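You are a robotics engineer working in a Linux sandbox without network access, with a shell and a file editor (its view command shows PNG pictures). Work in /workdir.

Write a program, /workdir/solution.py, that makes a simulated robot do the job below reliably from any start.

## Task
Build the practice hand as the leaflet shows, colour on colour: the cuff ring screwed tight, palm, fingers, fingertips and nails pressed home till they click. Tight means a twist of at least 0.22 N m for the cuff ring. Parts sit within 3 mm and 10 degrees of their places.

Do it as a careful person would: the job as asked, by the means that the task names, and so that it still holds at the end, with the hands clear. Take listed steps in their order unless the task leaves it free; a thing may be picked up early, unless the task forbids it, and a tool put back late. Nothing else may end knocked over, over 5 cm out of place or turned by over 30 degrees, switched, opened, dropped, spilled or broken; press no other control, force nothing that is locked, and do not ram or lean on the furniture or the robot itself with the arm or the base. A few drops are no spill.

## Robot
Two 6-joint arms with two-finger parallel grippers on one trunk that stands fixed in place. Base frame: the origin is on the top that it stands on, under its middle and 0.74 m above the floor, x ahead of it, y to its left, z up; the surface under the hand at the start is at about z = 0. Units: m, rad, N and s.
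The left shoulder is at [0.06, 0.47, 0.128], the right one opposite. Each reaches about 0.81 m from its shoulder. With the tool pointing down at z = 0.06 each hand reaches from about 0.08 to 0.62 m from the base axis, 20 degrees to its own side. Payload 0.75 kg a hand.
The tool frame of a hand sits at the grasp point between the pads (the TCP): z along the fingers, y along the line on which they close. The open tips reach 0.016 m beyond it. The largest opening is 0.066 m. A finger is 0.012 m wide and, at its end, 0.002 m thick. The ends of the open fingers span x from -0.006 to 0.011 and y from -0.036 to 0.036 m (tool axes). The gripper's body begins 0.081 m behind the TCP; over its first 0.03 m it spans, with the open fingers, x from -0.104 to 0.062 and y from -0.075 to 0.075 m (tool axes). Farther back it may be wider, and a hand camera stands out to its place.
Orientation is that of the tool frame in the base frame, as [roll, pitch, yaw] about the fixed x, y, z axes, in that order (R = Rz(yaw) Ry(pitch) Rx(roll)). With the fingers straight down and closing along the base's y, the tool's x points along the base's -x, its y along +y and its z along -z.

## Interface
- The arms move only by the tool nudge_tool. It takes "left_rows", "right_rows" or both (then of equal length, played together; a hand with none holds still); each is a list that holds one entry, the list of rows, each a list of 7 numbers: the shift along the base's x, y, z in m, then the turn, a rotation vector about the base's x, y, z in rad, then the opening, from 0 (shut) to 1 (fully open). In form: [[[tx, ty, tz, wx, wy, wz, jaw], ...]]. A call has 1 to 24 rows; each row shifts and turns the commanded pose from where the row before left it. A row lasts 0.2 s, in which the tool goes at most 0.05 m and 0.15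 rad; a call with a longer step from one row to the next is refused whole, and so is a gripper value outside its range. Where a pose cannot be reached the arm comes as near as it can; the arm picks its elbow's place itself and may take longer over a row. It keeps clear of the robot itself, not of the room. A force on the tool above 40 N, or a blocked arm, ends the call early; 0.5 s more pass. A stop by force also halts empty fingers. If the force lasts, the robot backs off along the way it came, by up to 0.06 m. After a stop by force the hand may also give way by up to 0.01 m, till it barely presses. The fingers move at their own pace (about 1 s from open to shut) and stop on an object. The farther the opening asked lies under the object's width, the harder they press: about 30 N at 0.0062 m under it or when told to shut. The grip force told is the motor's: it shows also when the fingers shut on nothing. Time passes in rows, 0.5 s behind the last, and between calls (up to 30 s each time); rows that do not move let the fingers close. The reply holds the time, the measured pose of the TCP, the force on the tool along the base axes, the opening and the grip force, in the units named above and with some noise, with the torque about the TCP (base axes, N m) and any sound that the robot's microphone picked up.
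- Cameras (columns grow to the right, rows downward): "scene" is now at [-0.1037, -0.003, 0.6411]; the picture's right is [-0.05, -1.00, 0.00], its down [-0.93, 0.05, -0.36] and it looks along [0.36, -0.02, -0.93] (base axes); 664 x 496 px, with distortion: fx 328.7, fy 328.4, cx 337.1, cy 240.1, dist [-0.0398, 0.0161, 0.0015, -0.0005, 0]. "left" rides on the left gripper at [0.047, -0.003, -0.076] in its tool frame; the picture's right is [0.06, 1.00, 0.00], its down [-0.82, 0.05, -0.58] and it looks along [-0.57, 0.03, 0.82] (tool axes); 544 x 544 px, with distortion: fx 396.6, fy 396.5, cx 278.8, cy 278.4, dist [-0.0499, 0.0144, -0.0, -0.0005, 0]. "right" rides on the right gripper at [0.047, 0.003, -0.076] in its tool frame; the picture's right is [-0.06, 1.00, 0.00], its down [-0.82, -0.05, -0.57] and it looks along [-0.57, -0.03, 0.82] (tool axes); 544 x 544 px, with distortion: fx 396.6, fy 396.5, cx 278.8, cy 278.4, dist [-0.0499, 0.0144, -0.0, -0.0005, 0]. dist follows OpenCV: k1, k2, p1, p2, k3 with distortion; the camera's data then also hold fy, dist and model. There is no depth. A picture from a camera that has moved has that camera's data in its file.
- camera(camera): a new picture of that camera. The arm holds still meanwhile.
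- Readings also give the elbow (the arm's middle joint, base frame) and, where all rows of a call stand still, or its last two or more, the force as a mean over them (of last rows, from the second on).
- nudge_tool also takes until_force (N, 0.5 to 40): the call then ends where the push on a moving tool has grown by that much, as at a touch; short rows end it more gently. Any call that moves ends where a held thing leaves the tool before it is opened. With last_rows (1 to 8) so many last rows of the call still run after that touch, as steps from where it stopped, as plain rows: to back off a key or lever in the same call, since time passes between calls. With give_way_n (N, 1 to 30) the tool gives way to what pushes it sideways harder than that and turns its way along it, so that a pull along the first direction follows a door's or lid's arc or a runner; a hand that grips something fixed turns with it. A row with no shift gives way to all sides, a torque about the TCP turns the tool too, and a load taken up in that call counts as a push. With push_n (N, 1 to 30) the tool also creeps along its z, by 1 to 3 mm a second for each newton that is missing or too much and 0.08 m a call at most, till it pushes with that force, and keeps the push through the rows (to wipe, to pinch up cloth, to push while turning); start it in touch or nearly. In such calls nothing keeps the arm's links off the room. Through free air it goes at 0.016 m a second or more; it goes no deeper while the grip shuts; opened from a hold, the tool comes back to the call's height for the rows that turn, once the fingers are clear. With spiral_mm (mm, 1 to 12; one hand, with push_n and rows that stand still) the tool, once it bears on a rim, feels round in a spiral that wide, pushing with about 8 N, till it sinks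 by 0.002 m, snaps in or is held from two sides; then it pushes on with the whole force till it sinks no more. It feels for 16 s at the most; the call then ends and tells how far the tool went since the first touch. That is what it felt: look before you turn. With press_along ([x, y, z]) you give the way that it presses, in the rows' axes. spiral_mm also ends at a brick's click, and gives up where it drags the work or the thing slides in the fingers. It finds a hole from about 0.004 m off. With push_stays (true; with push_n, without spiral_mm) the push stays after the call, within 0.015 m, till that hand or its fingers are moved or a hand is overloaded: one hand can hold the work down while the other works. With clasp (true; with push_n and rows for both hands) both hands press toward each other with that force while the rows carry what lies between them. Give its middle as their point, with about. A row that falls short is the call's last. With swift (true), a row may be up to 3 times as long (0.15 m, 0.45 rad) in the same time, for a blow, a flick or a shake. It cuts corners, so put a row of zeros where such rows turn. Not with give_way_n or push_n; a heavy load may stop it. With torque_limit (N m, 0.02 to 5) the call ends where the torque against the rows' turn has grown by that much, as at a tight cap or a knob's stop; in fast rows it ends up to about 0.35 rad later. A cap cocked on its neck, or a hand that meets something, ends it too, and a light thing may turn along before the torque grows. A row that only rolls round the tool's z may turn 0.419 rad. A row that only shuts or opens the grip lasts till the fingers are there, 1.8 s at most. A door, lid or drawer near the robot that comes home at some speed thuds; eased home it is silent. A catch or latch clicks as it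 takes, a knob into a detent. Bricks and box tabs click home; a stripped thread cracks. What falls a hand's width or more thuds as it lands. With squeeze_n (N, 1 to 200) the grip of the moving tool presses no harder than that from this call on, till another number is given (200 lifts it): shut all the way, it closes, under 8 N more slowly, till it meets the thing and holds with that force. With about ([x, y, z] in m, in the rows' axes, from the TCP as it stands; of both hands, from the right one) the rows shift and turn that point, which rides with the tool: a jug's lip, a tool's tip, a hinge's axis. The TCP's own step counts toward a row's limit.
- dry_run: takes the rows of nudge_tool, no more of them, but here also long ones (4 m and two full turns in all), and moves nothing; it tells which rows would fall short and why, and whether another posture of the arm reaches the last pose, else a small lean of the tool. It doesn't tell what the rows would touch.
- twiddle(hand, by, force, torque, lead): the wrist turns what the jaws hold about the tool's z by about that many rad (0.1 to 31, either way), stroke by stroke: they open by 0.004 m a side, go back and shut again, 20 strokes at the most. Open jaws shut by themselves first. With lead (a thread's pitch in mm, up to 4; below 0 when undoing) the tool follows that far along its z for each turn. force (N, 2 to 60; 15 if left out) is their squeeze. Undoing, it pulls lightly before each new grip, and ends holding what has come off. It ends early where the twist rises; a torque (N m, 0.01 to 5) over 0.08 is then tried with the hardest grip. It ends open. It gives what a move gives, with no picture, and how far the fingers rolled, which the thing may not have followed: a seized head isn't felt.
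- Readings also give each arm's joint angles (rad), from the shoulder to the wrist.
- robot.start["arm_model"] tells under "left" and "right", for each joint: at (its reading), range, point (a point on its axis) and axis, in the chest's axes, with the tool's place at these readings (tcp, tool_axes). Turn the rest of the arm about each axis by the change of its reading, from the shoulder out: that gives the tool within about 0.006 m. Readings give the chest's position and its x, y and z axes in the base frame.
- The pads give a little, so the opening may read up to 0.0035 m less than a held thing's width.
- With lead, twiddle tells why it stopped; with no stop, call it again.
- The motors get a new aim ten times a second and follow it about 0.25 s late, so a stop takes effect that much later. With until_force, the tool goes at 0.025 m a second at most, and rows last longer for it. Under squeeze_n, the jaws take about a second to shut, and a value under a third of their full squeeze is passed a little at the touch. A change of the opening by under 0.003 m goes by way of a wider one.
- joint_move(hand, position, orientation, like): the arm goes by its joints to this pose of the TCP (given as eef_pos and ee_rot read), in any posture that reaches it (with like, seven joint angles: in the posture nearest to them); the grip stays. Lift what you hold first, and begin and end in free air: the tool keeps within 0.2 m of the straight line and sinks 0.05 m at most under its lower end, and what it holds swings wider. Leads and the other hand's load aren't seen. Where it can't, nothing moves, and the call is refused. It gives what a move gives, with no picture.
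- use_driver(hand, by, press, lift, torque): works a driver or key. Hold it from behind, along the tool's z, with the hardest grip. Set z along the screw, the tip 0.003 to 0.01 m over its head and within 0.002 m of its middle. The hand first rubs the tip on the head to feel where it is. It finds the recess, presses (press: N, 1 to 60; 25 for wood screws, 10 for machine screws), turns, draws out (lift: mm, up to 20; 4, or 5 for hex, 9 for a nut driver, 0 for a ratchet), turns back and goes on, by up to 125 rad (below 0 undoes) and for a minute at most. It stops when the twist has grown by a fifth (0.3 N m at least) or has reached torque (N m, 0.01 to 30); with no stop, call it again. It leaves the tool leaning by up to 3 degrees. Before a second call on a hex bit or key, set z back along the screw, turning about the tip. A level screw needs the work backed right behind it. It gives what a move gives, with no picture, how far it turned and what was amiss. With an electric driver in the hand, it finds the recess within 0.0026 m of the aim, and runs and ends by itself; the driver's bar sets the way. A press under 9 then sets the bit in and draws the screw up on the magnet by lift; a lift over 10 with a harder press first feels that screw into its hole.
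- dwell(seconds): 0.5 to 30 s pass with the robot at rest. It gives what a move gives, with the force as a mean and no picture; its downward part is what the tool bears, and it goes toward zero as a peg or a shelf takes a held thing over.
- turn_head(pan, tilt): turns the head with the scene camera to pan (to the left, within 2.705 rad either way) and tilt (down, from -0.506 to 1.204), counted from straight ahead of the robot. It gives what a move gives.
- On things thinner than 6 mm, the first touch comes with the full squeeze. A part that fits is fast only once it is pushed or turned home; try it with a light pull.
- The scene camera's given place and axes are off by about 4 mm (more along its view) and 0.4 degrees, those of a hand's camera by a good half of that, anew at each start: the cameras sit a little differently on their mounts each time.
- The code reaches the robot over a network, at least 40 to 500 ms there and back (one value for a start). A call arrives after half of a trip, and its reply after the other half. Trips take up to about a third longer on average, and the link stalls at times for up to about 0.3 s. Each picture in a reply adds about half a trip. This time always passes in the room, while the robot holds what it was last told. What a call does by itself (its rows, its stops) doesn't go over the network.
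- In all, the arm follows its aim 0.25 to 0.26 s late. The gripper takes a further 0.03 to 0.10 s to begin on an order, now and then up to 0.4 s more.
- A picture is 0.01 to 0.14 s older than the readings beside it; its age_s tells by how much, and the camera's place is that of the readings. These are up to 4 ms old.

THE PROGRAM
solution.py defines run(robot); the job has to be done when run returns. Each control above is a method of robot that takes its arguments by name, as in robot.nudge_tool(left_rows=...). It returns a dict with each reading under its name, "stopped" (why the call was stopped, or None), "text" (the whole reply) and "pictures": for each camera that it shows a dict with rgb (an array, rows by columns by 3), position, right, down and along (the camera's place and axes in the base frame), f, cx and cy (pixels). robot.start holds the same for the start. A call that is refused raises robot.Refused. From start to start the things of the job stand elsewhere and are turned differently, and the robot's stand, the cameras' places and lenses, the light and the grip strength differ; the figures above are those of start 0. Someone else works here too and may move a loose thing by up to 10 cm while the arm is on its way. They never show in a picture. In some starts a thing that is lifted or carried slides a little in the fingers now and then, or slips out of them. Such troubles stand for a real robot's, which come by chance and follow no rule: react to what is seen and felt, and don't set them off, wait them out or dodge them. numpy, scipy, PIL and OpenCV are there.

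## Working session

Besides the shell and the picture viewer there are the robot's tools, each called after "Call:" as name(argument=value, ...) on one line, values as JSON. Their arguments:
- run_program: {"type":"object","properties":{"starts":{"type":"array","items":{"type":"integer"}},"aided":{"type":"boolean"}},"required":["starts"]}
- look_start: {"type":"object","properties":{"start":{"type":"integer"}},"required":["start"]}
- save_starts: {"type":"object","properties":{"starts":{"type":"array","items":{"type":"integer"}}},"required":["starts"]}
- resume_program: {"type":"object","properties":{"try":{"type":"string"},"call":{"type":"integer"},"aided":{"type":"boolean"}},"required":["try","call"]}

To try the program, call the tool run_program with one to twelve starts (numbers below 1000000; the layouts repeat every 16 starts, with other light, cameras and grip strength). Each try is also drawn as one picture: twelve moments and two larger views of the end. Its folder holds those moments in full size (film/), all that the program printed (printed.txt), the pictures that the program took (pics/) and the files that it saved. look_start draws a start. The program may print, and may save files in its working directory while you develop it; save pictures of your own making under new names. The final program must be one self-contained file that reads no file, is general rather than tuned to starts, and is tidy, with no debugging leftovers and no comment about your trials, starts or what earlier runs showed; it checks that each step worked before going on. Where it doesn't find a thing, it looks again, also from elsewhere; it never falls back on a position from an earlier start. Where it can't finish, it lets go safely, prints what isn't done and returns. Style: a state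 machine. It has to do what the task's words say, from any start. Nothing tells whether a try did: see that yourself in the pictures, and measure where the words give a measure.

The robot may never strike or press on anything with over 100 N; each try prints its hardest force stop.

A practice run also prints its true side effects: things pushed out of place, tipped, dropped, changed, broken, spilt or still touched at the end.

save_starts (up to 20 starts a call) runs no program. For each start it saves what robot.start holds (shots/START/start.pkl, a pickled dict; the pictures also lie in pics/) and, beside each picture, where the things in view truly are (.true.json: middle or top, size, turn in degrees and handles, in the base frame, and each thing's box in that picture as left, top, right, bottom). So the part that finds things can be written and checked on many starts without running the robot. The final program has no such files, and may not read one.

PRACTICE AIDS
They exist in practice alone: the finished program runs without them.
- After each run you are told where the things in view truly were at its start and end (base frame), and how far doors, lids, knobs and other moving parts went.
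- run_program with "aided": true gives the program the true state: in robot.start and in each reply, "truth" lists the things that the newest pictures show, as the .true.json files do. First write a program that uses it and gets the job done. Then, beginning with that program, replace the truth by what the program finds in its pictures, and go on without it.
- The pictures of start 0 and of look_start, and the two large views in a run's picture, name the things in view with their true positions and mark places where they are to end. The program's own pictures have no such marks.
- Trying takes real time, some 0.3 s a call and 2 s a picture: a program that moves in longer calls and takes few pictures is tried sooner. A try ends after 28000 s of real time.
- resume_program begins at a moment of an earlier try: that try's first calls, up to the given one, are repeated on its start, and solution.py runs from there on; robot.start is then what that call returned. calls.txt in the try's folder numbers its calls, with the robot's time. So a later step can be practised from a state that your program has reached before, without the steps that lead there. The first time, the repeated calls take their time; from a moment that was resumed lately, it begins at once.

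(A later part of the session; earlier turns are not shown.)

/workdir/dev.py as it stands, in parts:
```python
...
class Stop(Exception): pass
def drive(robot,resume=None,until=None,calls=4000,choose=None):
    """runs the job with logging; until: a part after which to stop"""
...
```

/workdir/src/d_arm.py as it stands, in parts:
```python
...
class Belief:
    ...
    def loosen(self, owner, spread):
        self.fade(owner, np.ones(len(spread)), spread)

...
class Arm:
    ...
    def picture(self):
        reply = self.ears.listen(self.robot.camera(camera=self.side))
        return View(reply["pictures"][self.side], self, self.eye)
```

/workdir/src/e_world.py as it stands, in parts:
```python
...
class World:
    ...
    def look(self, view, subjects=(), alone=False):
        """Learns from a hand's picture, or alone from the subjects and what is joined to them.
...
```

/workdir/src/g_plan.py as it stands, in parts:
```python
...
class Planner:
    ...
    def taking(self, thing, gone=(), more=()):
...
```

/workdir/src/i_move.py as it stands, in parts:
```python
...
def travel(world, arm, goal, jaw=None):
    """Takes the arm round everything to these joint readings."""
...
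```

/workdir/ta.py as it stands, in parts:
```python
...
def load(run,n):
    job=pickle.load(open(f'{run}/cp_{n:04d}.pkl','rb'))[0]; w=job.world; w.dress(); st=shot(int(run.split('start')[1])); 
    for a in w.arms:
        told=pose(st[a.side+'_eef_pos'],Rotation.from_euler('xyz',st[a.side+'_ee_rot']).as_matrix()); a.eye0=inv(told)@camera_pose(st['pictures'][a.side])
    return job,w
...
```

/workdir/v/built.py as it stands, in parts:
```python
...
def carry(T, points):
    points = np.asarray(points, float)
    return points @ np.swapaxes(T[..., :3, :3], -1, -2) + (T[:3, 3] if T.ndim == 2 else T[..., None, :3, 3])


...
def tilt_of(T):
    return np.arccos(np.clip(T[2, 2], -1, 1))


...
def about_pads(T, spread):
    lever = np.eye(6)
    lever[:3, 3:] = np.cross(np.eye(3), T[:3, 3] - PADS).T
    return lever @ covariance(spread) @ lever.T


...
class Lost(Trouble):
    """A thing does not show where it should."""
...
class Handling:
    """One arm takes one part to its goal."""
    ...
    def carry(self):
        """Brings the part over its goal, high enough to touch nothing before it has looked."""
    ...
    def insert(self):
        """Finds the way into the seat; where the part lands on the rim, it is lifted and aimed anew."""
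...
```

```bash
cd /workdir; cat src/g_plan.py
```

```text
# ---------------------------------------------------------------- choosing holds, order and places

ENTRY = dict(wrist=0.012, ring=0.056, palm=0.013, finger=0.009, tip=0.009, nail=0.0064)  # length of the way in
HOVER = 0.011           # the height over the way in from which a part is aimed
PAD_MIDDLE = 0.0024
EYE = (0.047, 0.0, -0.076)      # about where a hand's camera sits in the tool's frame
BEARINGS = np.arange(36) * 10 * DEG
RELAY = 4.0             # the cost of setting a part down and taking it anew
ROLL_HEIGHT = dict(base=0.0315, ring=0.0385)     # of the grasp point while the hand turns these

Hold = namedtuple("Hold", "pose width gape")
Move = namedtuple("Move", "cost arm hold on goal final")     # the goal is given on that thing, or on the table


def kind_of(name):
    return name.rpartition(" ")[2]


def earlier_than(name):
    return PARTS[:PARTS.index(next(step for step in STEPS if name in step)[0])]


def leaning(bearing, lean):
    """The tool pointing down, then leant toward the bearing; the camera is below it for a lean above 0."""
    return rot_z(bearing) @ rot_y(-lean) @ DOWN


def hold_at(point, turn, depth):
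    return pose(np.asarray(point) - turn @ (PAD_MIDDLE, 0, depth), turn)


def back_off(T, distance):
    """Away from the work: half up, half back along the fingers."""
    way = UP - T[..., :3, 2]
    return shifted(T, distance * way / norm(way)[..., None])


def grips_of(name):
    """Rows of: grip point, width, depth in the jaws (all mm), bearings allowed, and {lean: cost}.
    The steep holds are for parts that lie; the square ones only for dragging those into the open."""
    kind, flat, edge, round_ = kind_of(name), (0, 18), (9, 27), range(36)
    upright = {-15: 1.2, 0: 0.4, 12: 0.05, 24: 0, 35: 0.3, 45: 0.9}
    steep, square = {-68: 2.0, -60: 2.2, 50: 2.0, 55: 1.8, 60: 1.8, 66: 2.2}, {-90: 3.0, 78: 3.0, 90: 3.0, 105: 3.3}
    if kind == "wrist":
        return [((0, 0, 27), 33, 6, flat, {0: 0.1, 12: 0, 24: 0.2, 35: 0.6, **steep, **square}),
                ((0, 0, 27), 40, 6, (7, 8, 9, 10, 11, 25, 26, 27, 28, 29), {12: 2.5, **steep, **square})]
    if kind == "ring":
        return [((0, 0, 9), 57.6, 9.5, round_, {0: 0, 15: 1, 30: 1.5})]
    if kind == "palm":
        return [((2, 0, 78), 24, 6, flat, {-15: 0.8, 0: 0, 12: 0.05, 24: 0.3, 35: 0.8}),
                ((-9, -2, 103), 56.4, 11, edge, {**steep, 74: 2.4}),
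                ((0.5, 0, 4), 43, 11, edge, {90: 3.0, 105: 3.0})]
    size = DIM[name]
    if kind == "finger":
        return [((0, 0, 18), 2 * size[0], 8, round_, upright),
                ((0.9 * size[2], 0, size[3] - 7), 2 * size[1], 11, round_, {**steep, **square})]
    if kind == "tip":
        return [((0, 0, 17), 2 * size[1], 8, round_, upright),
                ((0, 0, size[2] - 4), 2 * size[1], 11, round_, {**steep, **square})]
    return [((0, 1.5 - size[1], 26.5), 3, 8, flat,
             {-34: 2.4, -24: 1.6, -12: 0.8, 0: 0.3, 8: 0.1, 16: 0, 24: 0, 32: 0.4, 40: 1.2}),
            ((0, -1.8, 9), size[0], 14, edge, {55: 3.0, 62: 3.0, 70: 3.3, **square})]


class Holds:
    """The ways to hold a part: the tool's poses in the part's frame."""

    def __init__(self, name):
        rows = [(point, width, depth, bearings, lean, cost)
                for point, width, depth, bearings, leans in grips_of(name) for lean, cost in leans.items()]
        self.all_round = np.array([hold_at(np.array(point) * MM, leaning(BEARINGS, lean * DEG), depth * MM)
                                   for point, _, depth, _, lean, _ in rows])
        self.row, self.bearing = np.array([(r, b) for r, row in enumerate(rows) for b in row[3]]).T
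        self.poses = self.all_round[self.row, self.bearing]
        self.row_width = np.array([row[1] for row in rows]) * MM
        self.width = self.row_width[self.row]
        self.lean, self.cost = np.array([row[4:] for row in rows], float)[self.row].T
        if kind_of(name) == "finger":       # jaws that close along a finger's bend tilt it
            self.cost = self.cost + 0.6 * np.abs(DIM[name][2] * np.sin(BEARINGS[self.bearing]))
        self.poor_view = np.select([np.abs(self.lean) > 75, self.lean >= 50, self.lean < -50], [np.inf, 4, 1.5], 0)

    def __getitem__(self, k):
        return Hold(self.poses[k], self.width[k], gape(self.width[k]))


holds_of = lru_cache(None)(Holds)


def gape(width):
    return np.minimum(width + 0.015, OPENING)


def loosened(width):
    return np.minimum(width + 0.008, OPENING)


def way_to_take(T):
    return [T, back_off(T, 0.025), back_off(T, 0.055), shifted(T, 0.03 * UP)]


def way_to_seat(T, kind):
    above = shifted(T, (ENTRY[kind] + HOVER) * UP)
    return [T, above, back_off(above, 0.02), back_off(T, 0.035)]


@lru_cache(None)
def goal_of(name):
    """A part's place in the base's frame."""
    if name == "base":
        return np.eye(4)
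    parent, T = seat_of(name)
    return goal_of(parent) @ T


@lru_cache(None)
def crowding(name, other):
    """The room that each hold on a part leaves to another part of the hand, on the way to its seat."""
    holds = holds_of(name)
    if other == seat_of(name)[0] and kind_of(name) == "nail":
        return np.where(np.abs(holds.lean) < 50, PLENTY, -1)
    blocks = Obstacles(blocks_of(shape_of(other), goal_of(other)))
    return np.min([blocks.hand_room(T, [holds.width, loosened(holds.width)])
                   for T in way_to_seat(goal_of(name) @ holds.poses, kind_of(name))[::3]], 0)


@lru_cache(None)
def hiding(name, other):
    """What it costs each hold on a part that another part of the hand hides it while it is aimed."""
    target = goal_of(name)[:3, 3] + HOVER * UP
    eyes = carry(shifted(goal_of(name) @ holds_of(name).poses, (ENTRY[kind_of(name)] + HOVER) * UP), [EYE])[:, 0]
    sights = np.linspace(target, eyes, 20, axis=1)[:, 1:]
    blocks = Obstacles(blocks_of(shape_of(other), goal_of(other)))
    return 2.5 * (blocks.room(sights, 0.001) < 0) * (other != seat_of(name)[0])


def over_axis(arm, point, roll=0.0):
    """The tool pointing down with the last joint's axis through this point."""
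    turn = leaning(heading(point - arm.shoulder) - roll, 0)
    return pose(point + turn @ (arm.flange[:3, 3] * (1, 1, 0)), turn)


class Planner:
    """Costs are arrays over arms and holds; an infinite one rules a way out."""

    def __init__(self, world):
        self.world, self.failures = world, []

    def space(self, arm, gone, more=()):
        return Space(self.world, arm, [thing for thing in self.world.things.values() if thing.name in gone], more)

    def grudge(self, name, arm):
        """What speaks against each hold on the part, because one like it has failed."""
        poses = holds_of(name).poses
        return sum(2.5 * np.exp(-((poses - move.hold.pose)[:, :3, :3] ** 2).sum((1, 2)) / 0.3)
                   for failed, move in self.failures if failed == name and move.arm is arm)

    def taking(self, thing, gone=(), more=()):
        holds, costs = holds_of(thing.name), []
        T = thing.place @ holds.poses
        downward = T[:, 2, 2] < -np.cos(50 * DEG) if tilt_of(thing.place) > 1 else np.ones(len(T), bool)
        for arm in self.world.arms:
            cost, width = np.full(len(T), np.inf), holds.width[downward]
            space = self.space(arm, [thing.name, *gone], more)
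            cost[downward] = space.strain(way_to_take(T[downward]), [width, gape(width)])
            costs.append(cost + holds.cost + self.grudge(thing.name, arm))
        return np.array(costs)

    @staticmethod
    def reaching(name, base, spaces, wanted):
        """The cost of bringing a part to its seat, with the wanted holds."""
        holds = holds_of(name)
        wanted = wanted & np.isfinite(holds.poor_view)
        costs, width = np.full((2, len(wanted)), np.inf), holds.width[wanted]
        way = way_to_seat(base @ goal_of(name) @ holds.poses[wanted], kind_of(name))
        for cost, space in zip(costs, spaces):
            cost[wanted] = space.strain(way, [width, loosened(width)]) if wanted.any() else np.inf
        return costs + holds.poor_view

    @staticmethod
    def any_spin(name, costs):
        """The ring may go on turned any way: for each hold, the cheapest one that differs only by a spin."""
        holds, best = holds_of(name), np.indices(costs.shape)[1]
        for row in np.unique(holds.row) if name == "ring" else ():
            alike = np.flatnonzero(holds.row == row)
            best[:, alike] = alike[costs[:, alike].argmin(1), None]
        return np.take_along_axis(costs, best, 1), best

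    def seating(self, thing):
        parent = seat_of(thing.name)[0]
        spaces = [self.space(arm, [thing.name] + [parent] * (thing.kind == "nail")) for arm in self.world.arms]
        hidden = np.max([hiding(thing.name, other) for other in [parent, *filter(self.world.is_seated, PARTS)]
                         if other != thing.name], 0)
        return hidden + self.reaching(thing.name, self.world["base"].place, spaces, crowding(thing.name, parent) > TIGHTEST)

    def rolling(self, name, base):
        """The arm that can turn the base or the ring farthest at one go, and the ends of its stroke."""
        strokes = [(arm, self.space(arm, ["base", "wrist", "ring"]).free_roll(
            over_axis(arm, base[:3, 3] * (1, 1, 0) + ROLL_HEIGHT[name] * UP))) for arm in self.world.arms]
        return max(((arm, ends) for arm, ends in strokes if ends is not None), default=None,
                   key=lambda stroke: np.ptp(stroke[1][:, 5]) + min(leeway(stroke[1].mean(0)), 0.3) - 0.3 * is_parked(stroke[0]))

    def stances(self, thing):
        """Places to stand a part, and the turns that it may have at each."""
        if thing.kind != "nail":
            return self.free_spots(thing, norm(thing.shape.points[:, :2]).max()), np.ones(36, bool)
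        nails = [t.place[:3, 3] for t in self.world.things.values() if t.kind == "nail" and t is not thing]
        slots = [self.world["nail board"].place @ slot_of(k) for k in range(5)]
        return [T for T in slots if all(norm(nail - T[:3, 3]) > 0.03 for nail in nails)], np.arange(36) % 18 == 0

    def free_spots(self, thing, radius):
        world = self.world
        others = [t for t in world.things.values() if t is not thing]
        grid = np.array([(x, y, 0.012) for x in np.arange(0.05, 0.46, 0.015) for y in np.arange(-0.36, 0.37, 0.015)])
        grid = grid[[cv2.pointPolygonTest(world.table, (x, y), True) > 0.01 for x, y, _ in grid]]
        blocks = furniture(world)[1:] + world.strangers + [b for t in others for b in blocks_of(t.shape, t.place)]
        room = Obstacles(blocks).room(grid[:, None], radius, 0.05)
        spots, merit = [], np.where(room > 0.012, room - 0.03 * np.abs(grid[:, 1]), -1)
        while merit.max() > -1 and len(spots) < 20:
            spots.append(grid[merit.argmax()] * (1, 1, 0))
            merit[norm(grid - spots[-1]) < 0.06] = -1
        return [pose(spot) for spot in spots]

    def standing(self, thing, spots, turns):
        """The cost of holding the part at each stance, over arms, holds, spots and turns."""
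        holds = holds_of(thing.name)
        around = (holds.bearing[:, None] + np.arange(36)) % 36
        wanted = np.zeros(holds.all_round.shape[:2], bool)
        usable = np.isfinite(holds.poor_view)
        wanted[holds.row[usable, None], around[usable][:, turns]] = True
        T = np.array(spots)[:, None] @ holds.all_round[wanted]
        width = holds.row_width[np.nonzero(wanted)[0]]
        costs = np.full((2, len(spots)) + wanted.shape, np.inf)
        for cost, arm in zip(costs, self.world.arms):
            space = self.space(arm, [thing.name] + ["nail board"] * (thing.kind == "nail"))
            cost[:, wanted] = space.strain(way_to_take(T)[::2], [gape(width)])
        return np.where(turns, costs[:, :, holds.row[:, None], around], np.inf).transpose(0, 2, 1, 3)

    def holding(self, thing, move):
        """In place of the cost of taking a part: the hold that it is in, which costs nothing."""
        costs = np.full((2, len(holds_of(thing.name).poses)), np.inf)
        unlike = ((holds_of(thing.name).poses - inv(thing.T))[:, :3] * (1, 1, 1, 10)) ** 2
        costs[self.world.arms.index(move.arm), unlike.sum((1, 2)).argmin()] = 0
        return costs

    def dragging(self, thing, taking, onward):
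        """A lying part that no hand can stand up where it is, is first laid down somewhere better."""
        world, holds, middle = self.world, holds_of(thing.name), thing.shape.middle
        spots = self.free_spots(thing, norm(thing.shape.high - middle))[:8]
        if not spots:
            return Move(np.inf, *[None] * 5)
        turns = rot_z(BEARINGS[::3]) @ thing.place[:3, :3]
        lows = (thing.shape.points @ turns[0, 2]).min()
        lies = np.concatenate([pose(spot[:3, 3] - turns @ middle * (1, 1, 0) - lows * UP, turns) for spot in spots])
        downward = np.flatnonzero((thing.place @ holds.poses)[:, 2, 2] < -np.cos(50 * DEG))
        costs = np.full((2, len(lies), len(holds.poses)), np.inf)
        for cost, arm in zip(costs, world.arms):
            cost[:, downward] = self.space(arm, [thing.name]).strain(
                way_to_take(lies[:, None] @ holds.poses[downward])[::2], [gape(holds.width[downward])])
        costs = RELAY + taking[:, None] + costs + (costs + (holds.cost + onward)[:, None]).min((0, 2))[:, None]
        a, lie, k = np.unravel_index(costs.argmin(), costs.shape)
        return Move(costs.min(), world.arms[a], holds[k], None, lies[lie], False)

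    def move(self, thing, taking, direct=True):
        """The next thing to do with a part: which arm holds it how, and whether it must be set down first."""
        world, holds = self.world, holds_of(thing.name)
        seating, alike = self.any_spin(thing.name, self.seating(thing))
        onward, relay = seating, np.full(seating.shape + (1, 1), np.inf)
        if not direct or (taking + seating).min() > RELAY + taking.min() + seating.min():
            spots, turns = self.stances(thing)
            standing = self.standing(thing, spots, turns) if spots else relay
            for _ in range(2):
                relay = RELAY + standing + np.minimum((standing + (holds.cost + onward)[..., None, None]).min((0, 1)), 100)
                onward = np.minimum(seating, relay.min((2, 3)))
        if not direct:
            onward, seating = relay.min((2, 3)), seating + np.inf
        a, k = np.unravel_index((taking + onward).argmin(), taking.shape)
        cost, arm = taking[a, k] + onward[a, k], world.arms[a]
        if cost > 25 and tilt_of(thing.place) > 1:
            drag = self.dragging(thing, taking, onward)
            if drag.cost < cost:
                return drag
        if onward[a, k] == seating[a, k]:
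            parent, T = seat_of(thing.name)
            return Move(cost, arm, holds[k], world[parent], T @ holds.poses[alike[a, k]] @ inv(holds.poses[k]), True)
        spot, turn = np.unravel_index(relay[a, k].argmin(), relay.shape[2:])
        T = spots[spot] @ pose(turn=rot_z(BEARINGS[turn]))
        on = world["nail board"] if thing.kind == "nail" else None
        return Move(cost, arm, holds[k], on, T if on is None else inv(on.place) @ T, False)

    def pressing(self, thing):
        """The move that takes hold of a part where it is seated."""
        holds, costs = holds_of(thing.name), self.seating(thing)
        a, k = np.unravel_index((costs + holds.cost).argmin(), costs.shape)
        return Move(costs[a, k], self.world.arms[a], holds[k], thing.on, seat_of(thing.name)[1], True)

    def fetching(self, name, base=None):
        """The cost of getting a part into each hold, with a rough price for going by way of the table.
        With the base's pose, the hand as it is built by then stands in the way."""
        if name not in self.world.things:
            return np.tile(holds_of(name).cost, (2, 1))
        built = [] if base is None else [block for part in earlier_than(name)
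                                         for block in blocks_of(shape_of(part), base @ goal_of(part))]
        taking = self.taking(self.world[name], earlier_than(name), built)
        detour = np.minimum(taking.min(1), 8) + RELAY + 1
        detour = detour[:, None] + 30 * np.isinf(taking).all(1)[:, None] if kind_of(name) == "nail" else detour.min()
        return np.minimum(taking, detour + holds_of(name).cost)

    def order(self, names, base, fetching):
        """The cost and the order of one step's parts, found by taking the hand apart again."""
        step = next(step for step in STEPS if names[0] in step)
        there = ["base"] + earlier_than(names[0]) + [name for name in step if name not in names]
        spaces = [self.space(arm, PARTS + ["base"]) for arm in self.world.arms]

        def bother(name, before):
            others = there + [other for other in before if other != name]
            return (pinch(np.min([crowding(name, other) for other in others], 0))
                    + np.max([hiding(name, other) for other in others], 0))

        ways = {name: fetching[name] + self.any_spin(name, self.reaching(name, base, spaces, bother(name, []) < np.inf))[0]
                for name in names}

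        def cost(name, before):
            return min((ways[name] + bother(name, before)).min(), 100)

        left, order, total = list(names), [], 0.0
        while left:
            last = min(left, key=lambda name: cost(name, left) - cost(name, []))
            total += cost(last, left)
            left.remove(last)
            order.insert(0, last)
        return total, order

    def place_for_base(self):
        """How the base should be turned for all that is to come; it is shifted only where turning does not do."""
        world, now = self.world, self.world["base"].place
        fetching, turns = {name: self.fetching(name) for name in PARTS}, wrap(np.arange(24) * 15 * DEG)

        def cost(base):
            stroke = self.rolling("ring", base)
            fetching.update({name: self.fetching(name, base) for name in STEPS[-1]})
            return ((100 if stroke is None else 6 / np.ptp(stroke[1][:, 5]))
                    + sum(self.order(step, base, fetching)[0] for step in STEPS))

        def best_at(spot):
            poses = pose(spot, rot_z(turns) @ now[:3, :3])
            costs = np.array([cost(base) for base in poses])
            brink = np.clip(np.maximum(np.roll(costs, 1), np.roll(costs, -1)) - costs, 0, 15)
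            costs += 0.3 * brink + 0.7 * (turns != 0) + np.abs(turns) / 4
            return costs.min(), poses[costs.argmin()]

        least, best = best_at(now[:3, 3])
        if least < 60:
            return best
        blocks = furniture(world)[1:] + world.strangers + [
            b for t in world.things.values() if t.name != "base" for b in blocks_of(t.shape, t.place)]
        spots = world.base_home + 0.036 * np.array([level(a) for a in np.arange(8) * 45 * DEG])
        room = Obstacles(blocks).room(np.linspace(now[:3, 3], spots, 4, axis=1)[:, 1:] + 0.008 * UP, DIM["base"][0] * MM)
        spot = min([now[:3, 3], *spots[room > 0.01]], key=lambda spot: cost(pose(spot, best[:3, :3])))
        return min((least, best), best_at(spot), key=lambda option: option[0])[1]
```

```bash
cd /workdir; cat dev.py; cat dim.json | python3 -c "
import json,sys
d=json.load(sys.stdin)
for k,v in d.items():
    if 'nail' in k or 'tip' in k or k in('tab','jaw'): print(k,v)
"
```

```text
"""loads the src pieces into one namespace, with development helpers"""
import glob,pickle,json,os,sys,time
def _load():
    g=globals()
    if not os.path.exists('/workdir/src/a_size.py'): g['DIM']=json.load(open('/workdir/dim.json'))
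    for f in sorted(glob.glob('/workdir/src/[a-z]_*.py')): exec(compile(open(f).read(),f,'exec'),g)
_load()
np.set_printoptions(precision=2,suppress=True,linewidth=220)
from PIL import Image
U=np.array([1e3]*3+[57.3]*3)
def overlay(view,bodies,r=None,centre=None,size=400,label='',flip=True):
    d=Drawing(view,bodies); e=d.edges(2.5)
    im=np.clip(view.rgb,0,255).astype(np.uint8)
    if centre is None: centre=view.size/2
    if r is None: r=view.size.max()/2
    s=size/(2*r); M=np.array([[s,0,size/2-s*centre[0]],[0,s,size/2-s*centre[1]]])
    if flip: M=np.array([[-s,0,size/2+s*centre[0]],[0,-s,size/2+s*centre[1]]])
    im=cv2.warpAffine(im,M,(size,size),flags=cv2.INTER_CUBIC)
    if e is not None and len(e['uv']):
        off,sc=find_edges(view,e,2)
        for uv,o,c in zip(e['uv']@M[:,:2].T+M[:,2],off,sc):
            cv2.circle(im,tuple(int(x) for x in np.round(uv*4)),3,(0,255,0) if c>.15 and abs(o)<1 else (255,0,255),-1,cv2.LINE_AA,2)
    cv2.putText(im,label,(2,12),0,0.42,(255,255,0),1,cv2.LINE_AA)
    return im
def grid(ims,out='/workdir/v/m.png',cols=5):
    ims=list(ims); cols=min(cols,len(ims)); ims+= [np.zeros_like(ims[0])]*(-len(ims)%cols)
    Image.fromarray(np.vstack([np.hstack(ims[i:i+cols]) for i in range(0,len(ims),cols)])).save(out)
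def myname(n):
    for k in ('base','wrist','ring','palm'):
        if k in n: return k
    if 'board' in n or n=='leaflet': return n
    return n.split('-')[0].split()[0]+(' nail' if 'nail' in n else ' tip' if 'tip' in n else ' finger')
def true_pose(t):
    s=shape_of(myname(t['name'])); R=rot_z(t['yaw']*DEG); m=s.middle.copy(); m[2]=0
    return pose(np.r_[t['centre'][:2],t['foot_top_z'][0]+(0.006 if 'nail tip' in t['name'] else 0)]-R@m,R)
def layout(start):
    T={}
    for f in glob.glob(f'/workdir/shots/{start%16}/pics/*.true.json'):
        d=json.load(open(f)); T.update({myname(x['name']):x for x in (d if isinstance(d,list) else d['things'])})
    return T
class Tap:
    """stands in for the robot: counts calls, keeps truth and prints unusual text"""
    def __init__(s,robot): s.r=robot; s.start=robot.start; s.Refused=robot.Refused; s.n=0; s.pics=0; s.truth={}; s.note(robot.start); s.clock=0
    def note(s,r): s.now={myname(t['name']):t for t in r.get('truth',[])}; s.truth.update({myname(t['name']):t for t in r.get('truth',[])}); s.clock=r.get('clock',getattr(s,'clock',0))
    def __getattr__(s,k):
        def f(**kw):
            if s.n>s.__dict__.get('limit',1e9): raise Stop()
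            r=getattr(s.r,k)(**kw); s.n+=1; s.pics+=k=='camera'; s.note(r)
            extra=[l for l in r['text'].split('\n') if l and not l.startswith(('clock','left_','right_','chest','head pan','left joints allow','right joints allow','picture','The picture','stops so far'))]
            if k not in('camera',) and extra: print('   [%d %s]'%(s.n,k),*dict.fromkeys(x.replace('; the commanded pose is now the measured one','; RESET') for x in extra))
            return r
        return f
class Fixed:
    def __init__(s): s.T=np.eye(4)
def shot(s): return pickle.load(open(f'/workdir/shots/{s}/start.pkl','rb'))
def scene_view(pic): return View(pic,Fixed(),camera_pose(pic))
class Dummy:
    def __init__(s,start): s.start=start
def keep(view):
    """a view, frozen, small enough to store"""
    import copy
    v=copy.copy(view); v.masks={}; v.carrier=Fixed(); v.carrier.T=view.carrier.T.copy(); v.rgb=np.clip(view.rgb*200,0,65535).astype(np.uint16); return v
def thaw(v):
    v.rgb=v.rgb.astype(np.float32)/200 if v.rgb.dtype==np.uint16 else v.rgb; return v
def lying_pose(t,roll=0.):
    n=myname(t['name']); s=shape_of(n); R=rot_z(t['yaw']*DEG)@rot_x(t['tilt']*DEG)@rot_z(roll*(n!='palm'))
    return pose(np.array(t['centre'])-R@s.middle,R)
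def quiet(): sys.stdout=open('log.txt','w',buffering=1)
Fixed.chain=lambda s:[s]
Fixed.place=property(lambda s:s.T)
def errors(w,truth):
    out=[]
    for n,t in w.things.items():
        if n in truth and n!='leaflet':
            x=truth[n]; e=(t.middle-x['centre'])*1e3; dy=wrap(heading(t.place[:3,0])-x['yaw']*DEG)/DEG*(n!='ring')
            if x['tilt']>30: dy=0
            out.append((n,e.round(1).tolist(),round(float(dy)),round(tilt_of(t.place)/DEG-x['tilt'])))
    return out
def spy():
    """logs looks and keeps small overlays"""
    look=World.look
    def wrapped(w,view,subjects=(),**k):
        t0=time.time(); arm=view.carrier; before=arm.T; rel=[inv(arm.T)@s.place for s in subjects]
        ok=look(w,view,subjects,**k)
        if subjects:
            print('  look %d %s %s'%(w.robot.n,arm.side[0],'ok' if ok else 'FAIL'),*['|%s m%.2f n%d d%s'%(s.name,s.match,s.seen,np.round(gap(s.place,arm.T@x)*U,1).tolist()) for s,x in zip(subjects,rel)])
            s=subjects[-1]; d=norm(s.middle-view.T[:3,3]); r=float(np.clip(396*.75*norm(s.shape.high-s.shape.low)/d,110,280))
            m=[(b,b.mute,b.match,b.seen) for b in list(w.things.values())]
            for b in subjects: b.mute=False
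            im=overlay(view,w.in_sight(view)+[arm.jaws],r=r,centre=view.project(s.middle)[0],size=380,label='%d %s %s'%(w.robot.n,s.name,'' if ok else 'FAIL'))
            Image.fromarray(im).save('o_%04d.jpg'%w.robot.n,quality=88)
        return ok
    World.look=wrapped
    g=globals(); rec=g['recognise']; rs=g['respin']
    def recognise(w,view,around,blob,names):
        t0=time.time(); x=rec(w,view,around,blob,names); print('  recognise',w.robot.n,blob.point,'%.3f'%blob.size,x and (x.name,round(float(x.score),2),round(tilt_of(x.T)/DEG)),'%.1fs'%(time.time()-t0)); return x
    def respin(w,view,thing):
        x=rs(w,view,thing)
        if x is not None: print('  RESPIN',w.robot.n,thing.name,gap(x,thing.place)*U)
        return x
    g['recognise']=recognise; g['respin']=respin
    sp=g['slid_pose']
    def slid_pose(w,view,thing):
        x=sp(w,view,thing)
        if x is not None: print('  SLID',w.robot.n,thing.name,(gap(x,thing.T)*U).round(1).tolist())
        return x
    g['slid_pose']=slid_pose
def dump(w,name):
    r=w.robot; hold=[w,w.head]+w.arms
    for x in hold: x.robot=None
    pickle.dump((w,r.n,r.truth),open(name,'wb'))
    for x in hold: x.robot=r
def sheet(run,first=0,count=24,cols=6,size=300,pick=None):
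    F=sorted(glob.glob(f'/workdir/runs/{run}*/o_*.jpg')); F=[f for f in F if (int(f[-8:-4]) in pick if pick else int(f[-8:-4])>=first)][:count]
    grid([np.array(Image.open(f).resize((size,size),Image.LANCZOS)) for f in F],cols=cols)
def trace():
    """logs the states and the details of inserting"""
    g=globals()
    for st in State:
        n=st.name.lower()
        if hasattr(Job,n):
            def wrap_(fn,n):
                def f(job):
                    h=job.handling; t0=time.time()
                    print('#%d %s %s %s'%(job.world.robot.n,n.upper(),job.task,desc(h.move) if h and n in('approach','carry') else ''))
                    if n in('choose',): checkpoint(job)
                    return fn(job)
                return f
            setattr(Job,n,wrap_(getattr(Job,n),n))
    def after(cls,n,text):
        fn=getattr(cls,n)
        def f(s,*a,**k):
            r=fn(s,*a,**k); t=text(s,r,*a)
            if t: print('   ',n,t)
            return r
        setattr(cls,n,f)
    def off(h): return '%d off %s F %s w%.1f'%(h.world.robot.n,np.round(gap(inv(h.goal)@h.thing.place,np.eye(4))*U,1).tolist(),h.arm.force.round().tolist(),h.arm.width*1e3)
    for n in ('lower','press','draw_out'): after(Handling,n,lambda h,r,*a:off(h))
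    after(Handling,'lift',lambda h,r:'%s in hand %s w%.1f'%(r,np.round(gap(h.thing.T,inv(h.move.hold.pose))*U,1).tolist(),h.arm.width*1e3))
    after(Arm,'settle',lambda a,r,T,p,*_:'%d %s'%(a.robot.n,np.round((carry(a.T,p)-carry(T,p))*1e3,1).tolist()))
    after(Arm,'roll',lambda a,r,x,*_:'%d %s by %.0f q6 %.0f Tz %.2f F %s z %.1f'%(a.robot.n,r,x/DEG,a.q[5]/DEG,a.torque[2],a.force.round().tolist(),a.T[2,3]*1e3))
    after(Turning,'screw',lambda s,r,*a:'%.0f %s %s'%(r[0]/DEG,r[1],truth_of(s.world,'ring','base')))
    after(Turning,'move_base',lambda s,r,goal:'left %s %s'%(gap(goal,s.world['base'].place)*U,truth_of(s.world,'base')))
    after(Handling,'let_go',lambda h,r:true_off(h.world,h.thing.name))
    after(Survey,'run',lambda s,r,*a:'missing %s bad %s'%(s.missing(),[e for e in errors(s.world,s.world.robot.truth) if norm(e[1])>7 or abs(e[2])>8 or abs(e[3])>8]))
def truth_of(w,*names): return [(n,t['centre'],t['yaw'],t['tilt'],t['foot_top_z']) for n in names for t in [w.robot.truth.get(n)] if t]
def true_off(w,n):
    T=w.robot.truth
    if n not in T or 'base' not in T: return 'no truth'
    return 'TRUE %s %s tilt %s'%(n,np.round(gap(inv(true_pose(T['base'])@goal_of(n))@true_pose(T[n]),np.eye(4))*U)[[0,1,2,5]].tolist(),T[n]['tilt'])
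def desc(m):
    R=m.hold.pose[:3,:3]; return '%s %.1f L%d b%d%s'%(m.arm.side[0],m.cost,round(np.arccos(np.clip(-R[2,2],-1,1))/DEG)*(1 if R[2,0]<1e-6 else -1),round(heading(-R[:,1])/DEG+90)%360,'' if m.final else ' ->(%.2f,%.2f)'%tuple(m.goal[:2,3]))
def checkpoint(job,kind='cp',more=()):
    w=job.world; r=w.robot; hold=[w,w.head]+w.arms; bodies=list(w.things.values())+[a.jaws for a in w.arms]; shapes=[b.shape for b in bodies]
    for x in hold: x.robot=None
    for b in bodies: b.shape=None
    try: pickle.dump((job,r.n,r.truth,*more),open('%s_%04d.pkl'%(kind,r.n),'wb'))
    finally:
        for x in hold: x.robot=r
        for b,s in zip(bodies,shapes): b.shape=s
def revive(w):
    w.dress(); w.__dict__.setdefault('ghosts',{})
    for a in w.arms: a.jaws.shape=jaws_shape(a.width)
    return w
def snaps(job):
    """keeps the state before each hand picture"""
    picture=Arm.picture
    def f(arm):
        v=picture(arm); r=job.world.robot; checkpoint(job,'sn',(arm.side,r.now,sys._getframe(1).f_code.co_name)); return v
    Arm.picture=f
def snap(run,n):
    from ts import pic
    run=glob.glob(f'/workdir/runs/{run}')[0]; job,n,_,side,now,who=pickle.load(open(f'{run}/sn_{n:04d}.pkl','rb')); w=revive(job.world); a=w.arms[side=='right']
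    w.robot=Dummy(None); w.robot.n=n; w.robot.truth=now
    return job,w,View(pic(run,n,''),a,a.eye),now,who
def restore(robot,run,n):
    job,n,truth=pickle.load(open(glob.glob(f'/workdir/runs/{run}*/cp_{n:04d}.pkl')[0],'rb')); w=job.world; r=Tap(robot); r.n=n; r.truth=truth
    for x in [w,w.head]+w.arms: x.robot=r
    revive(w); return job
class Stop(Exception): pass
def drive(robot,resume=None,until=None,calls=4000,choose=None):
    """runs the job with logging; until: a part after which to stop"""
    import traceback
    quiet(); spy(); trace(); t0=time.time(); msg=''
    job=restore(robot,*resume) if resume else Job(Tap(robot)); r=job.world.robot; r.limit=r.n+calls; snaps(job)
    Job.choose0=choose or Job.choose
    Job.choose=lambda s:(_ for _ in ()).throw(Stop()) if until and all(s.world.is_seated(n) for n in until) else Job.choose0(s)
    if resume: Job.ready=lambda s: State.CHOOSE
    try: job.run()
    except Stop: msg='stopped'
    except Exception as e: traceback.print_exc(file=sys.stdout); msg=repr(e)
    sys.stdout=sys.__stdout__
    print(msg,'seated',sum(job.world.is_seated(n) for n in PARTS),'owed',job.world.clicks_owed,'tight',job.tight,dict(job.setbacks),r.n,'calls',round(time.time()-t0),'s')
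tip [0.92, 0.32, 7.16, 1.85]
red tip [10.3, 9.95, 21, 36, 3.1, 4.7]
yellow tip [8.94, 8.57, 25, 40, 2.6, 4.3]
green tip [9.17, 8.79, 28, 43, 2.8, 4.4]
blue tip [8.63, 8.29, 26, 41, 2.6, 4.4]
purple tip [8.07, 7.73, 21, 36, 2.4, 4.0]
nail [1.15, 0.98]
nail profile [[0.0, 0.64, 0.19], [2.0, 0.87, -0.12], [4.5, 1.02, -0.01], [9.0, 1.04, -0.06], [13.0, 1.01, -0.02], [17.0, 0.96, 0.01], [22.0, 0.87, 0.08], [26.0, 0.72, 0.11], [28.5, 0.43, 0.15], [29.01, 0.2, 0.27]]
red nail [16.62, 5.71]
yellow nail [14.37, 4.73]
green nail [14.98, 5.08]
blue nail [13.99, 4.77]
purple nail [13.01, 4.36]
nail board [48, -34, 17.7]
jaw [[15.6, -2.6, 7.3, 0, 1.8], [-10, -11.7, 12.5, 2.5, 12.8], [-50, -26.1, 21, 6.6, 29.6]]
tab [6.5, 2.3, 6.5, 1.4]
nail block [19.6, 13.6, -0.3, 7.4, 2.7]
```

```bash
cd /workdir; cat ov.py; cat lg.py; cat ts.py; grep -n "SLID.*nail" runs/032*/log.txt | cut -c1-150 | head -50
```

```text
"""ov.py RUN:n,n,n ... [-c cols] [-s size]: overlays of several runs in one sheet; a leading r shows the raw picture"""
from dev import *
from ts import pic
a=sys.argv[1:]; opt=lambda k,d:int(a[a.index(k)+1]) if k in a else d
size=opt('-s',380); ims=[]
for x in a:
    if ':' not in x: continue
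    run,ns=x.split(':')
    for n in ns.split(','):
        if n[0]=='r': ims.append(np.array(Image.fromarray(pic('runs/'+run,int(n[1:]),'')['rgb'][::-1,::-1,:3].copy()).resize((size,size),Image.LANCZOS)))
        else:
            F=[f for f in sorted(glob.glob(f'runs/{run}/o_*.jpg')) if int(f[-8:-4])>=int(n)]
            ims.append(np.array(Image.open(F[0]).resize((size,size),Image.LANCZOS)))
grid(ims,cols=opt('-c',5))
"""lg.py RUN [from to] [-v]: a compact view of a log"""
import sys,re,glob
a=[x for x in sys.argv[1:] if x[0]!='-']; v='-v' in sys.argv; b='-b' in sys.argv
lo,hi=(int(a[1]),int(a[2])) if len(a)>2 else (0,99999); n=0
for l in open(glob.glob(f'/workdir/runs/{a[0]}/log.txt')[0]):
    m=re.match(r'(?:#|  look |  recognise |  RESPIN |  SLID |   \[|    (?:settle|lower|press|draw_out|roll) )(\d+)',l)
    if m: n=int(m.group(1))
    if not lo<=n<=hi: continue
    l=re.sub(r' ?stops so far: \d+, the hardest at \d+ N','',l.rstrip())
    if re.match(r'   \[\d+ \w+\]$',l): continue
    if not v:
        if re.match(r'#\d+ (CHOOSE|GRASP|CARRY|PUT|LET_GO|SURVEY)|  recognise|    roll|    settle|    screw|    press|.* is in place|   \[\d+ nudge_tool\] heard: snap$',l): continue
        if l.startswith('  look') and ('FAIL' not in l or b): continue
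        if l.startswith('    run missing [] bad []'): continue
        if b and re.match(r'    (lower|draw_out|lift True|move_base)',l): continue
        if l.startswith('  look'): l=l.split(' d[')[0]
    print(re.sub(r'-0\.0\b|(?<=\d)\.0\b',lambda m:'0' if m.group(0)[0]=='-' else '',l).replace(', ',',').replace('; the commanded pose is now the measured one','')[:170])
from dev import *
def pic(run,n,side):
    """picture taken by call n"""
    k=sum(l.split()[-1]=='camera' for l in open(run+'/calls.txt').read().split('\n')[:n])
    f=sorted(glob.glob(f'{run}/pics/*.png'),key=lambda f:int(os.path.basename(f).split('_')[0]))[2+k]; d=json.load(open(f[:-3]+'json')); d['rgb']=np.array(Image.open(f)); return d
if __name__=='__main__':
  out=[]
  for run in sorted(glob.glob('runs/02[68]_*'))[int(sys.argv[1])::2]:
    if not os.path.exists(run+'/world.pkl') or run.endswith('14'): continue
    w,_,tr=pickle.load(open(run+'/world.pkl','rb'))
    for l in open(run+'/log.txt'):
        m=re.match(r'  look (\d+) (\w) ok \|(\w+ (tip|finger))',l)
        if not m or m[3] not in tr or tr[m[3]]['tilt']>10: continue
        v=scene_view(pic(run,int(m[1]),m[2])); name=m[3]; t=Body(shape_of(name),w[name].place)
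        sh,sc=slide(v,[t],[t],70); p=carry(t.T,t.shape.middle); t.T=shifted(t.T,v.on_plane(v.project(p)+sh,p[2])[0]-p)
        fit(v,[t],[v.carrier,t],covariance([1e-6]*6+[.008,.008,.008,.05,.05,.05]),(9,6,4,3,2,2))
        if t.match<.55: continue
        middle=pose(t.shape.middle*(1,1,0)); rows=[]
        for T in t.T@middle@pose(turn=rot_z(SPINS))@inv(middle):
            b=Body(t.shape,T); fit(v,[b],[v.carrier,b],covariance([1e-6]*6+[.008,.008,.0015,DEG,DEG,20*DEG]),(9,6,4,3,2,2))
            rows.append((wrap(heading(b.T[:3,0])-tr[name]['yaw']*DEG)/DEG,b.match,b.seen,overlap(v,[b],b)))
        face=wrap(heading(v.T[:3,3]-p)-(tr[name]['yaw']-90)*DEG)/DEG
        out.append((run[5:],name,face,np.array(rows)))
  pickle.dump(out,open(f'v/spin{sys.argv[1]}.pkl','wb'))
runs/032_start10/log.txt:496:  SLID 712 blue nail [-0.2, -1.6, 1.4, 2.3, 2.0, -3.3]
runs/032_start10/log.txt:500:  SLID 715 blue nail [1.2, -0.0, 0.0, 0.1, 5.3, -0.1]
runs/032_start10/log.txt:522:  SLID 744 purple nail [0.2, -1.5, -0.3, 2.6, 0.9, -4.1]
runs/032_start10/log.txt:544:  SLID 767 purple nail [-5.9, 0.2, 2.7, -0.3, -8.3, 0.9]
runs/032_start10/log.txt:561:  SLID 794 purple nail [-0.2, 0.9, 0.6, -2.1, 0.1, 0.8]
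runs/032_start10/log.txt:565:  SLID 797 purple nail [-0.1, 1.1, 0.4, -3.5, 2.0, -1.7]
runs/032_start10/log.txt:584:  SLID 824 purple nail [0.1, -1.4, 0.9, 2.3, 0.1, -2.2]
runs/032_start10/log.txt:602:  SLID 859 green nail [-0.8, -1.8, 2.0, 3.8, 1.7, 0.9]
runs/032_start10/log.txt:606:  SLID 861 green nail [-8.5, -0.6, 2.2, 0.8, -21.8, 3.8]
runs/032_start10/log.txt:613:  SLID 864 green nail [9.2, 0.5, -3.3, -0.7, 19.9, -7.5]
runs/032_start10/log.txt:634:  SLID 894 green nail [0.9, -0.0, 0.2, -3.9, 2.4, 9.9]
runs/032_start10/log.txt:638:  SLID 897 green nail [-1.5, 1.6, -1.0, -2.4, -10.1, -2.1]
runs/032_start10/log.txt:649:  SLID 903 green nail [0.7, 0.8, 0.9, 4.0, 2.7, -11.5]
runs/032_start10/log.txt:655:  SLID 907 green nail [0.3, -0.5, 0.9, 1.2, 4.3, -0.1]
runs/032_start10/log.txt:675:  SLID 932 green nail [1.9, -0.0, 0.1, -0.1, 6.6, -0.7]
runs/032_start14/log.txt:484:  SLID 661 purple nail [-0.2, -0.1, 1.5, 0.9, 1.4, 1.2]
runs/032_start14/log.txt:503:  SLID 686 purple nail [1.6, 1.1, -1.1, -2.2, 6.5, 2.1]
runs/032_start14/log.txt:510:  SLID 691 purple nail [0.4, 0.0, -0.6, -0.0, 1.4, -1.0]
runs/032_start14/log.txt:551:  SLID 746 red nail [-0.2, -1.7, 2.1, 2.7, 0.0, 1.0]
runs/032_start14/log.txt:555:  SLID 748 red nail [-0.4, -0.0, 0.8, 0.1, -0.0, 0.1]
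runs/032_start14/log.txt:559:  SLID 750 red nail [-0.6, -0.1, 2.3, 0.7, -0.4, 0.0]
runs/032_start14/log.txt:607:  SLID 832 blue nail [-1.0, 0.8, 1.6, -1.4, -0.5, 2.4]
runs/032_start14/log.txt:611:  SLID 834 blue nail [0.4, 1.1, -1.4, -3.2, 0.8, 0.8]
runs/032_start15/log.txt:540:  SLID 804 purple nail [-1.3, 1.2, 1.4, -5.7, -9.3, -2.6]
runs/032_start15/log.txt:564:  SLID 832 yellow nail [0.3, 1.3, -0.5, -2.2, 0.4, 2.2]
runs/032_start15/log.txt:593:  SLID 872 blue nail [-0.3, 1.1, 1.4, -2.1, 2.4, 2.2]
runs/032_start15/log.txt:617:  SLID 901 green nail [-0.3, 1.5, 1.0, -2.9, 0.4, 1.8]
runs/032_start15/log.txt:644:  SLID 935 red nail [-0.3, -0.6, -1.0, 1.7, -2.0, 3.6]
runs/032_start2/log.txt:477:  SLID 672 purple nail [0.0, 0.1, -0.2, -0.5, 1.3, 0.6]
runs/032_start2/log.txt:499:  SLID 701 blue nail [-0.4, 0.6, 1.3, -2.4, 0.3, -1.6]
runs/032_start2/log.txt:503:  SLID 703 blue nail [0.1, 0.0, -0.5, 0.0, 0.6, -0.7]
runs/032_start2/log.txt:521:  SLID 731 yellow nail [-0.1, -1.2, 1.1, 1.4, 2.4, -3.8]
runs/032_start2/log.txt:554:  SLID 775 red nail [-0.1, 0.4, 1.9, -0.1, 2.9, -2.7]
runs/032_start2/log.txt:558:  SLID 777 red nail [0.1, -0.1, 1.6, 1.0, 3.7, 0.9]
runs/032_start4/log.txt:476:  SLID 668 purple nail [-0.3, -2.2, 0.0, 5.4, 1.5, -1.3]
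runs/032_start4/log.txt:501:  SLID 702 blue nail [-0.1, -1.4, 0.8, 1.3, 1.0, -5.0]
runs/032_start4/log.txt:505:  SLID 704 blue nail [-0.6, -0.1, 2.1, 0.7, 3.0, 1.0]
runs/032_start4/log.txt:527:  SLID 742 green nail [-1.0, -1.6, 3.3, 2.4, 1.7, -1.2]
runs/032_start4/log.txt:531:  SLID 744 green nail [-8.1, 0.2, 3.0, -0.8, -18.0, 1.4]
runs/032_start4/log.txt:534:  SLID 746 green nail [8.0, -0.5, -2.4, 2.5, 18.6, -1.1]
runs/032_start4/log.txt:561:  SLID 779 yellow nail [-0.5, -0.2, 1.6, 1.1, 3.1, 2.0]
runs/032_start4/log.txt:565:  SLID 781 yellow nail [-0.1, -0.1, 0.3, 0.3, 1.1, 0.2]
runs/032_start4/log.txt:584:  SLID 808 yellow nail [-3.4, 0.6, 2.9, -1.8, -11.6, -3.4]
runs/032_start4/log.txt:596:  SLID 822 yellow nail [-0.1, -0.7, 0.2, 2.4, 0.5, 4.5]
runs/032_start4/log.txt:606:  SLID 834 yellow nail [-1.2, 0.3, 5.0, 0.2, -11.9, 2.3]
runs/032_start4/log.txt:640:  SLID 886 yellow nail [-5.3, -0.7, 3.8, 1.8, -12.4, -10.6]
runs/032_start4/log.txt:643:  SLID 888 yellow nail [-12.0, 0.2, -1.9, -0.9, -24.4, 1.6]
runs/032_start4/log.txt:648:  SLID 890 yellow nail [4.4, 0.0, 2.6, 1.8, 2.6, -5.6]
runs/032_start6/log.txt:510:  SLID 737 purple nail [-0.3, -0.3, 0.7, 1.3, -1.2, 1.7]
runs/032_start6/log.txt:548:  SLID 791 green nail [-0.4, -0.1, 1.7, 0.6, 2.4, 0.1]
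```

```bash
cd /workdir; python3 ov.py 032_start4:668,702,704,742,744,746,808,834 -c 4 -s 440
```

```text
(no output)
```

View /workdir/v/m.png

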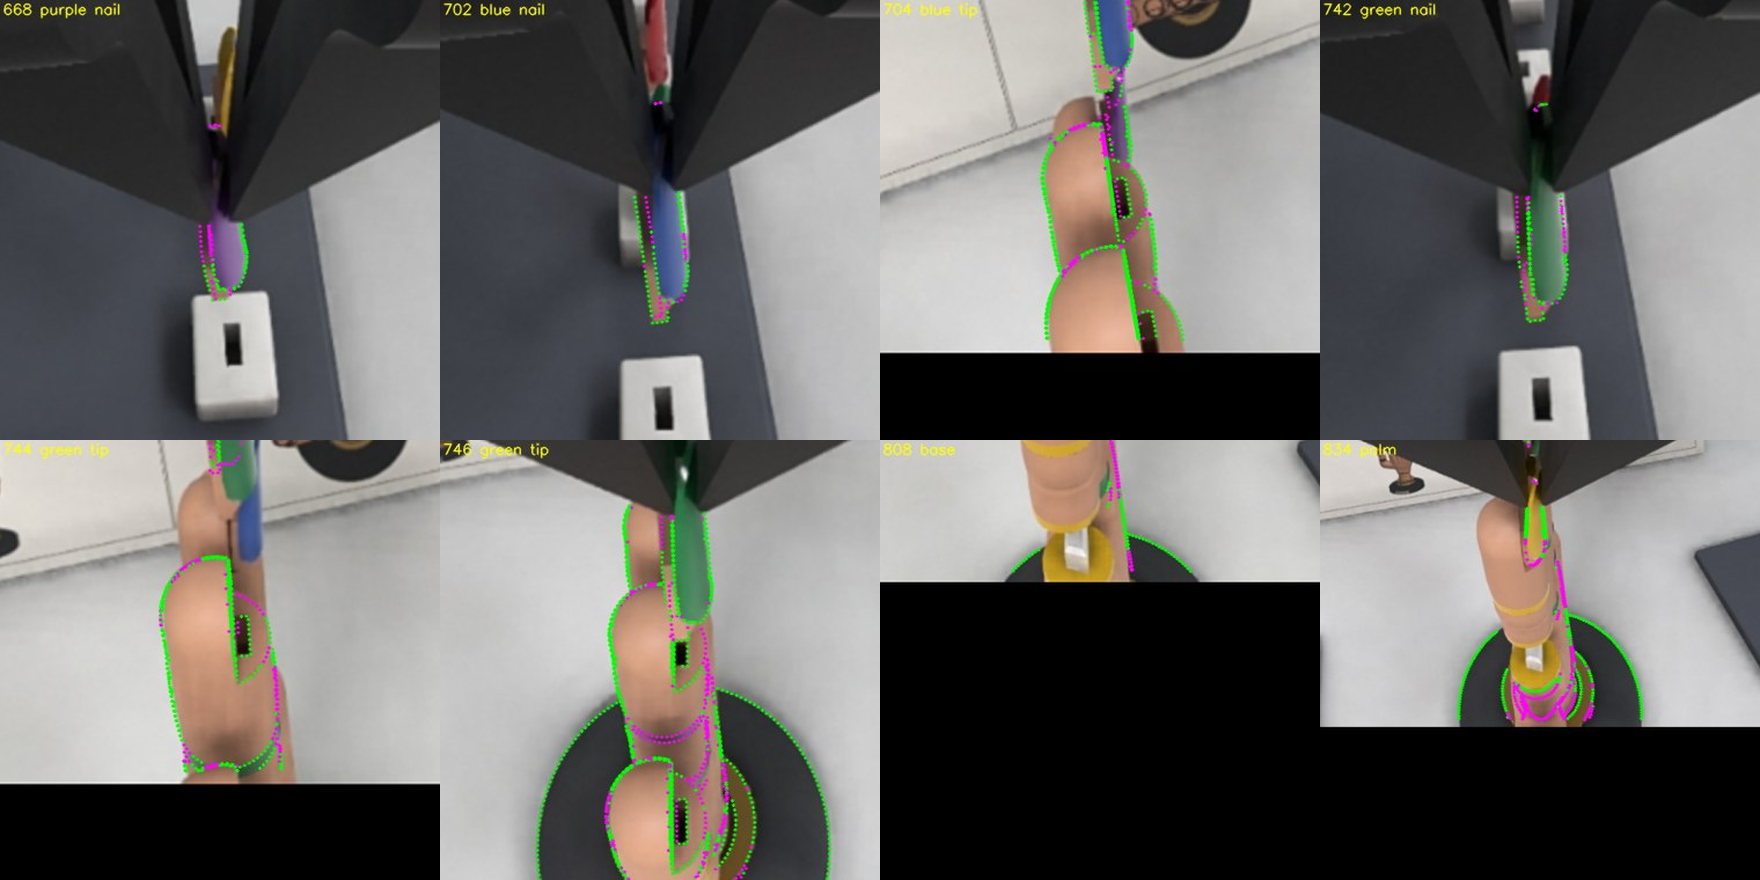

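```bash
cd /workdir; cp -r src old/src_0430; cat > ex_nail.py <<'EOF'
import dev
from dev import *
rng=np.random.default_rng(1)
def choose(job):
    world,planner=job.world,job.planner; job.handling=None
    k=job.__dict__.setdefault('k',0); job.k+=1
    if k>=12: raise Stop()
    name=STEPS[-1][(k*2)%5]; job.task=f'the {name} {k}'
    if name not in world.things or tilt_of(world[name].place)>.5 or world[name].on is None: return State.CHOOSE
    thing=world[name]; holds=holds_of(name); planner.failures=[]
    cost=planner.taking(thing)-holds.cost+np.where((holds.lean>-13)&(holds.lean<41),0,99)+2*rng.random(len(holds.cost))
    a,k=np.unravel_index(cost.argmin(),cost.shape)
    if cost.min()>10: return State.CHOOSE
    job.handling=Handling(world,thing,Move(cost.min(),world.arms[a],holds[k],world['nail board'],thing.T.copy(),False))
    return State.APPROACH
def see_held(self,view):
    world,thing=self.world,self.thing
    world.belief.loosen(thing,about_pads(thing.T,CREPT))
    if self.arm.width<.001: raise Lost(thing)
    world.look(view,[thing],alone=True)
def carry_(job):
    h=job.handling
    if not h.aborted:
        for q in (PARKED+(0.9*(-1 if h.arm.side=='left' else 1),0.3,0,0,-0.5,1.0),PARKED):
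            try: travel(job.world,h.arm,q)
            except Unreachable: continue
            h.see_held(h.arm.picture())
    h.carry(); return State.PUT
def go(robot):
    Handling.see_held=see_held; Job.carry=carry_; dev.GRIPPED[:]=[.0006,.0015,.0009,3*DEG,2*DEG,4*DEG]
    dev.drive(robot,calls=480,choose=choose)
EOF
cat > solution.py <<'EOF'
import sys; sys.path.insert(0,'/workdir')
import ex_nail
def run(robot): ex_nail.go(robot)
EOF
python3 -c "import solution"
```

```text
(no output)
```

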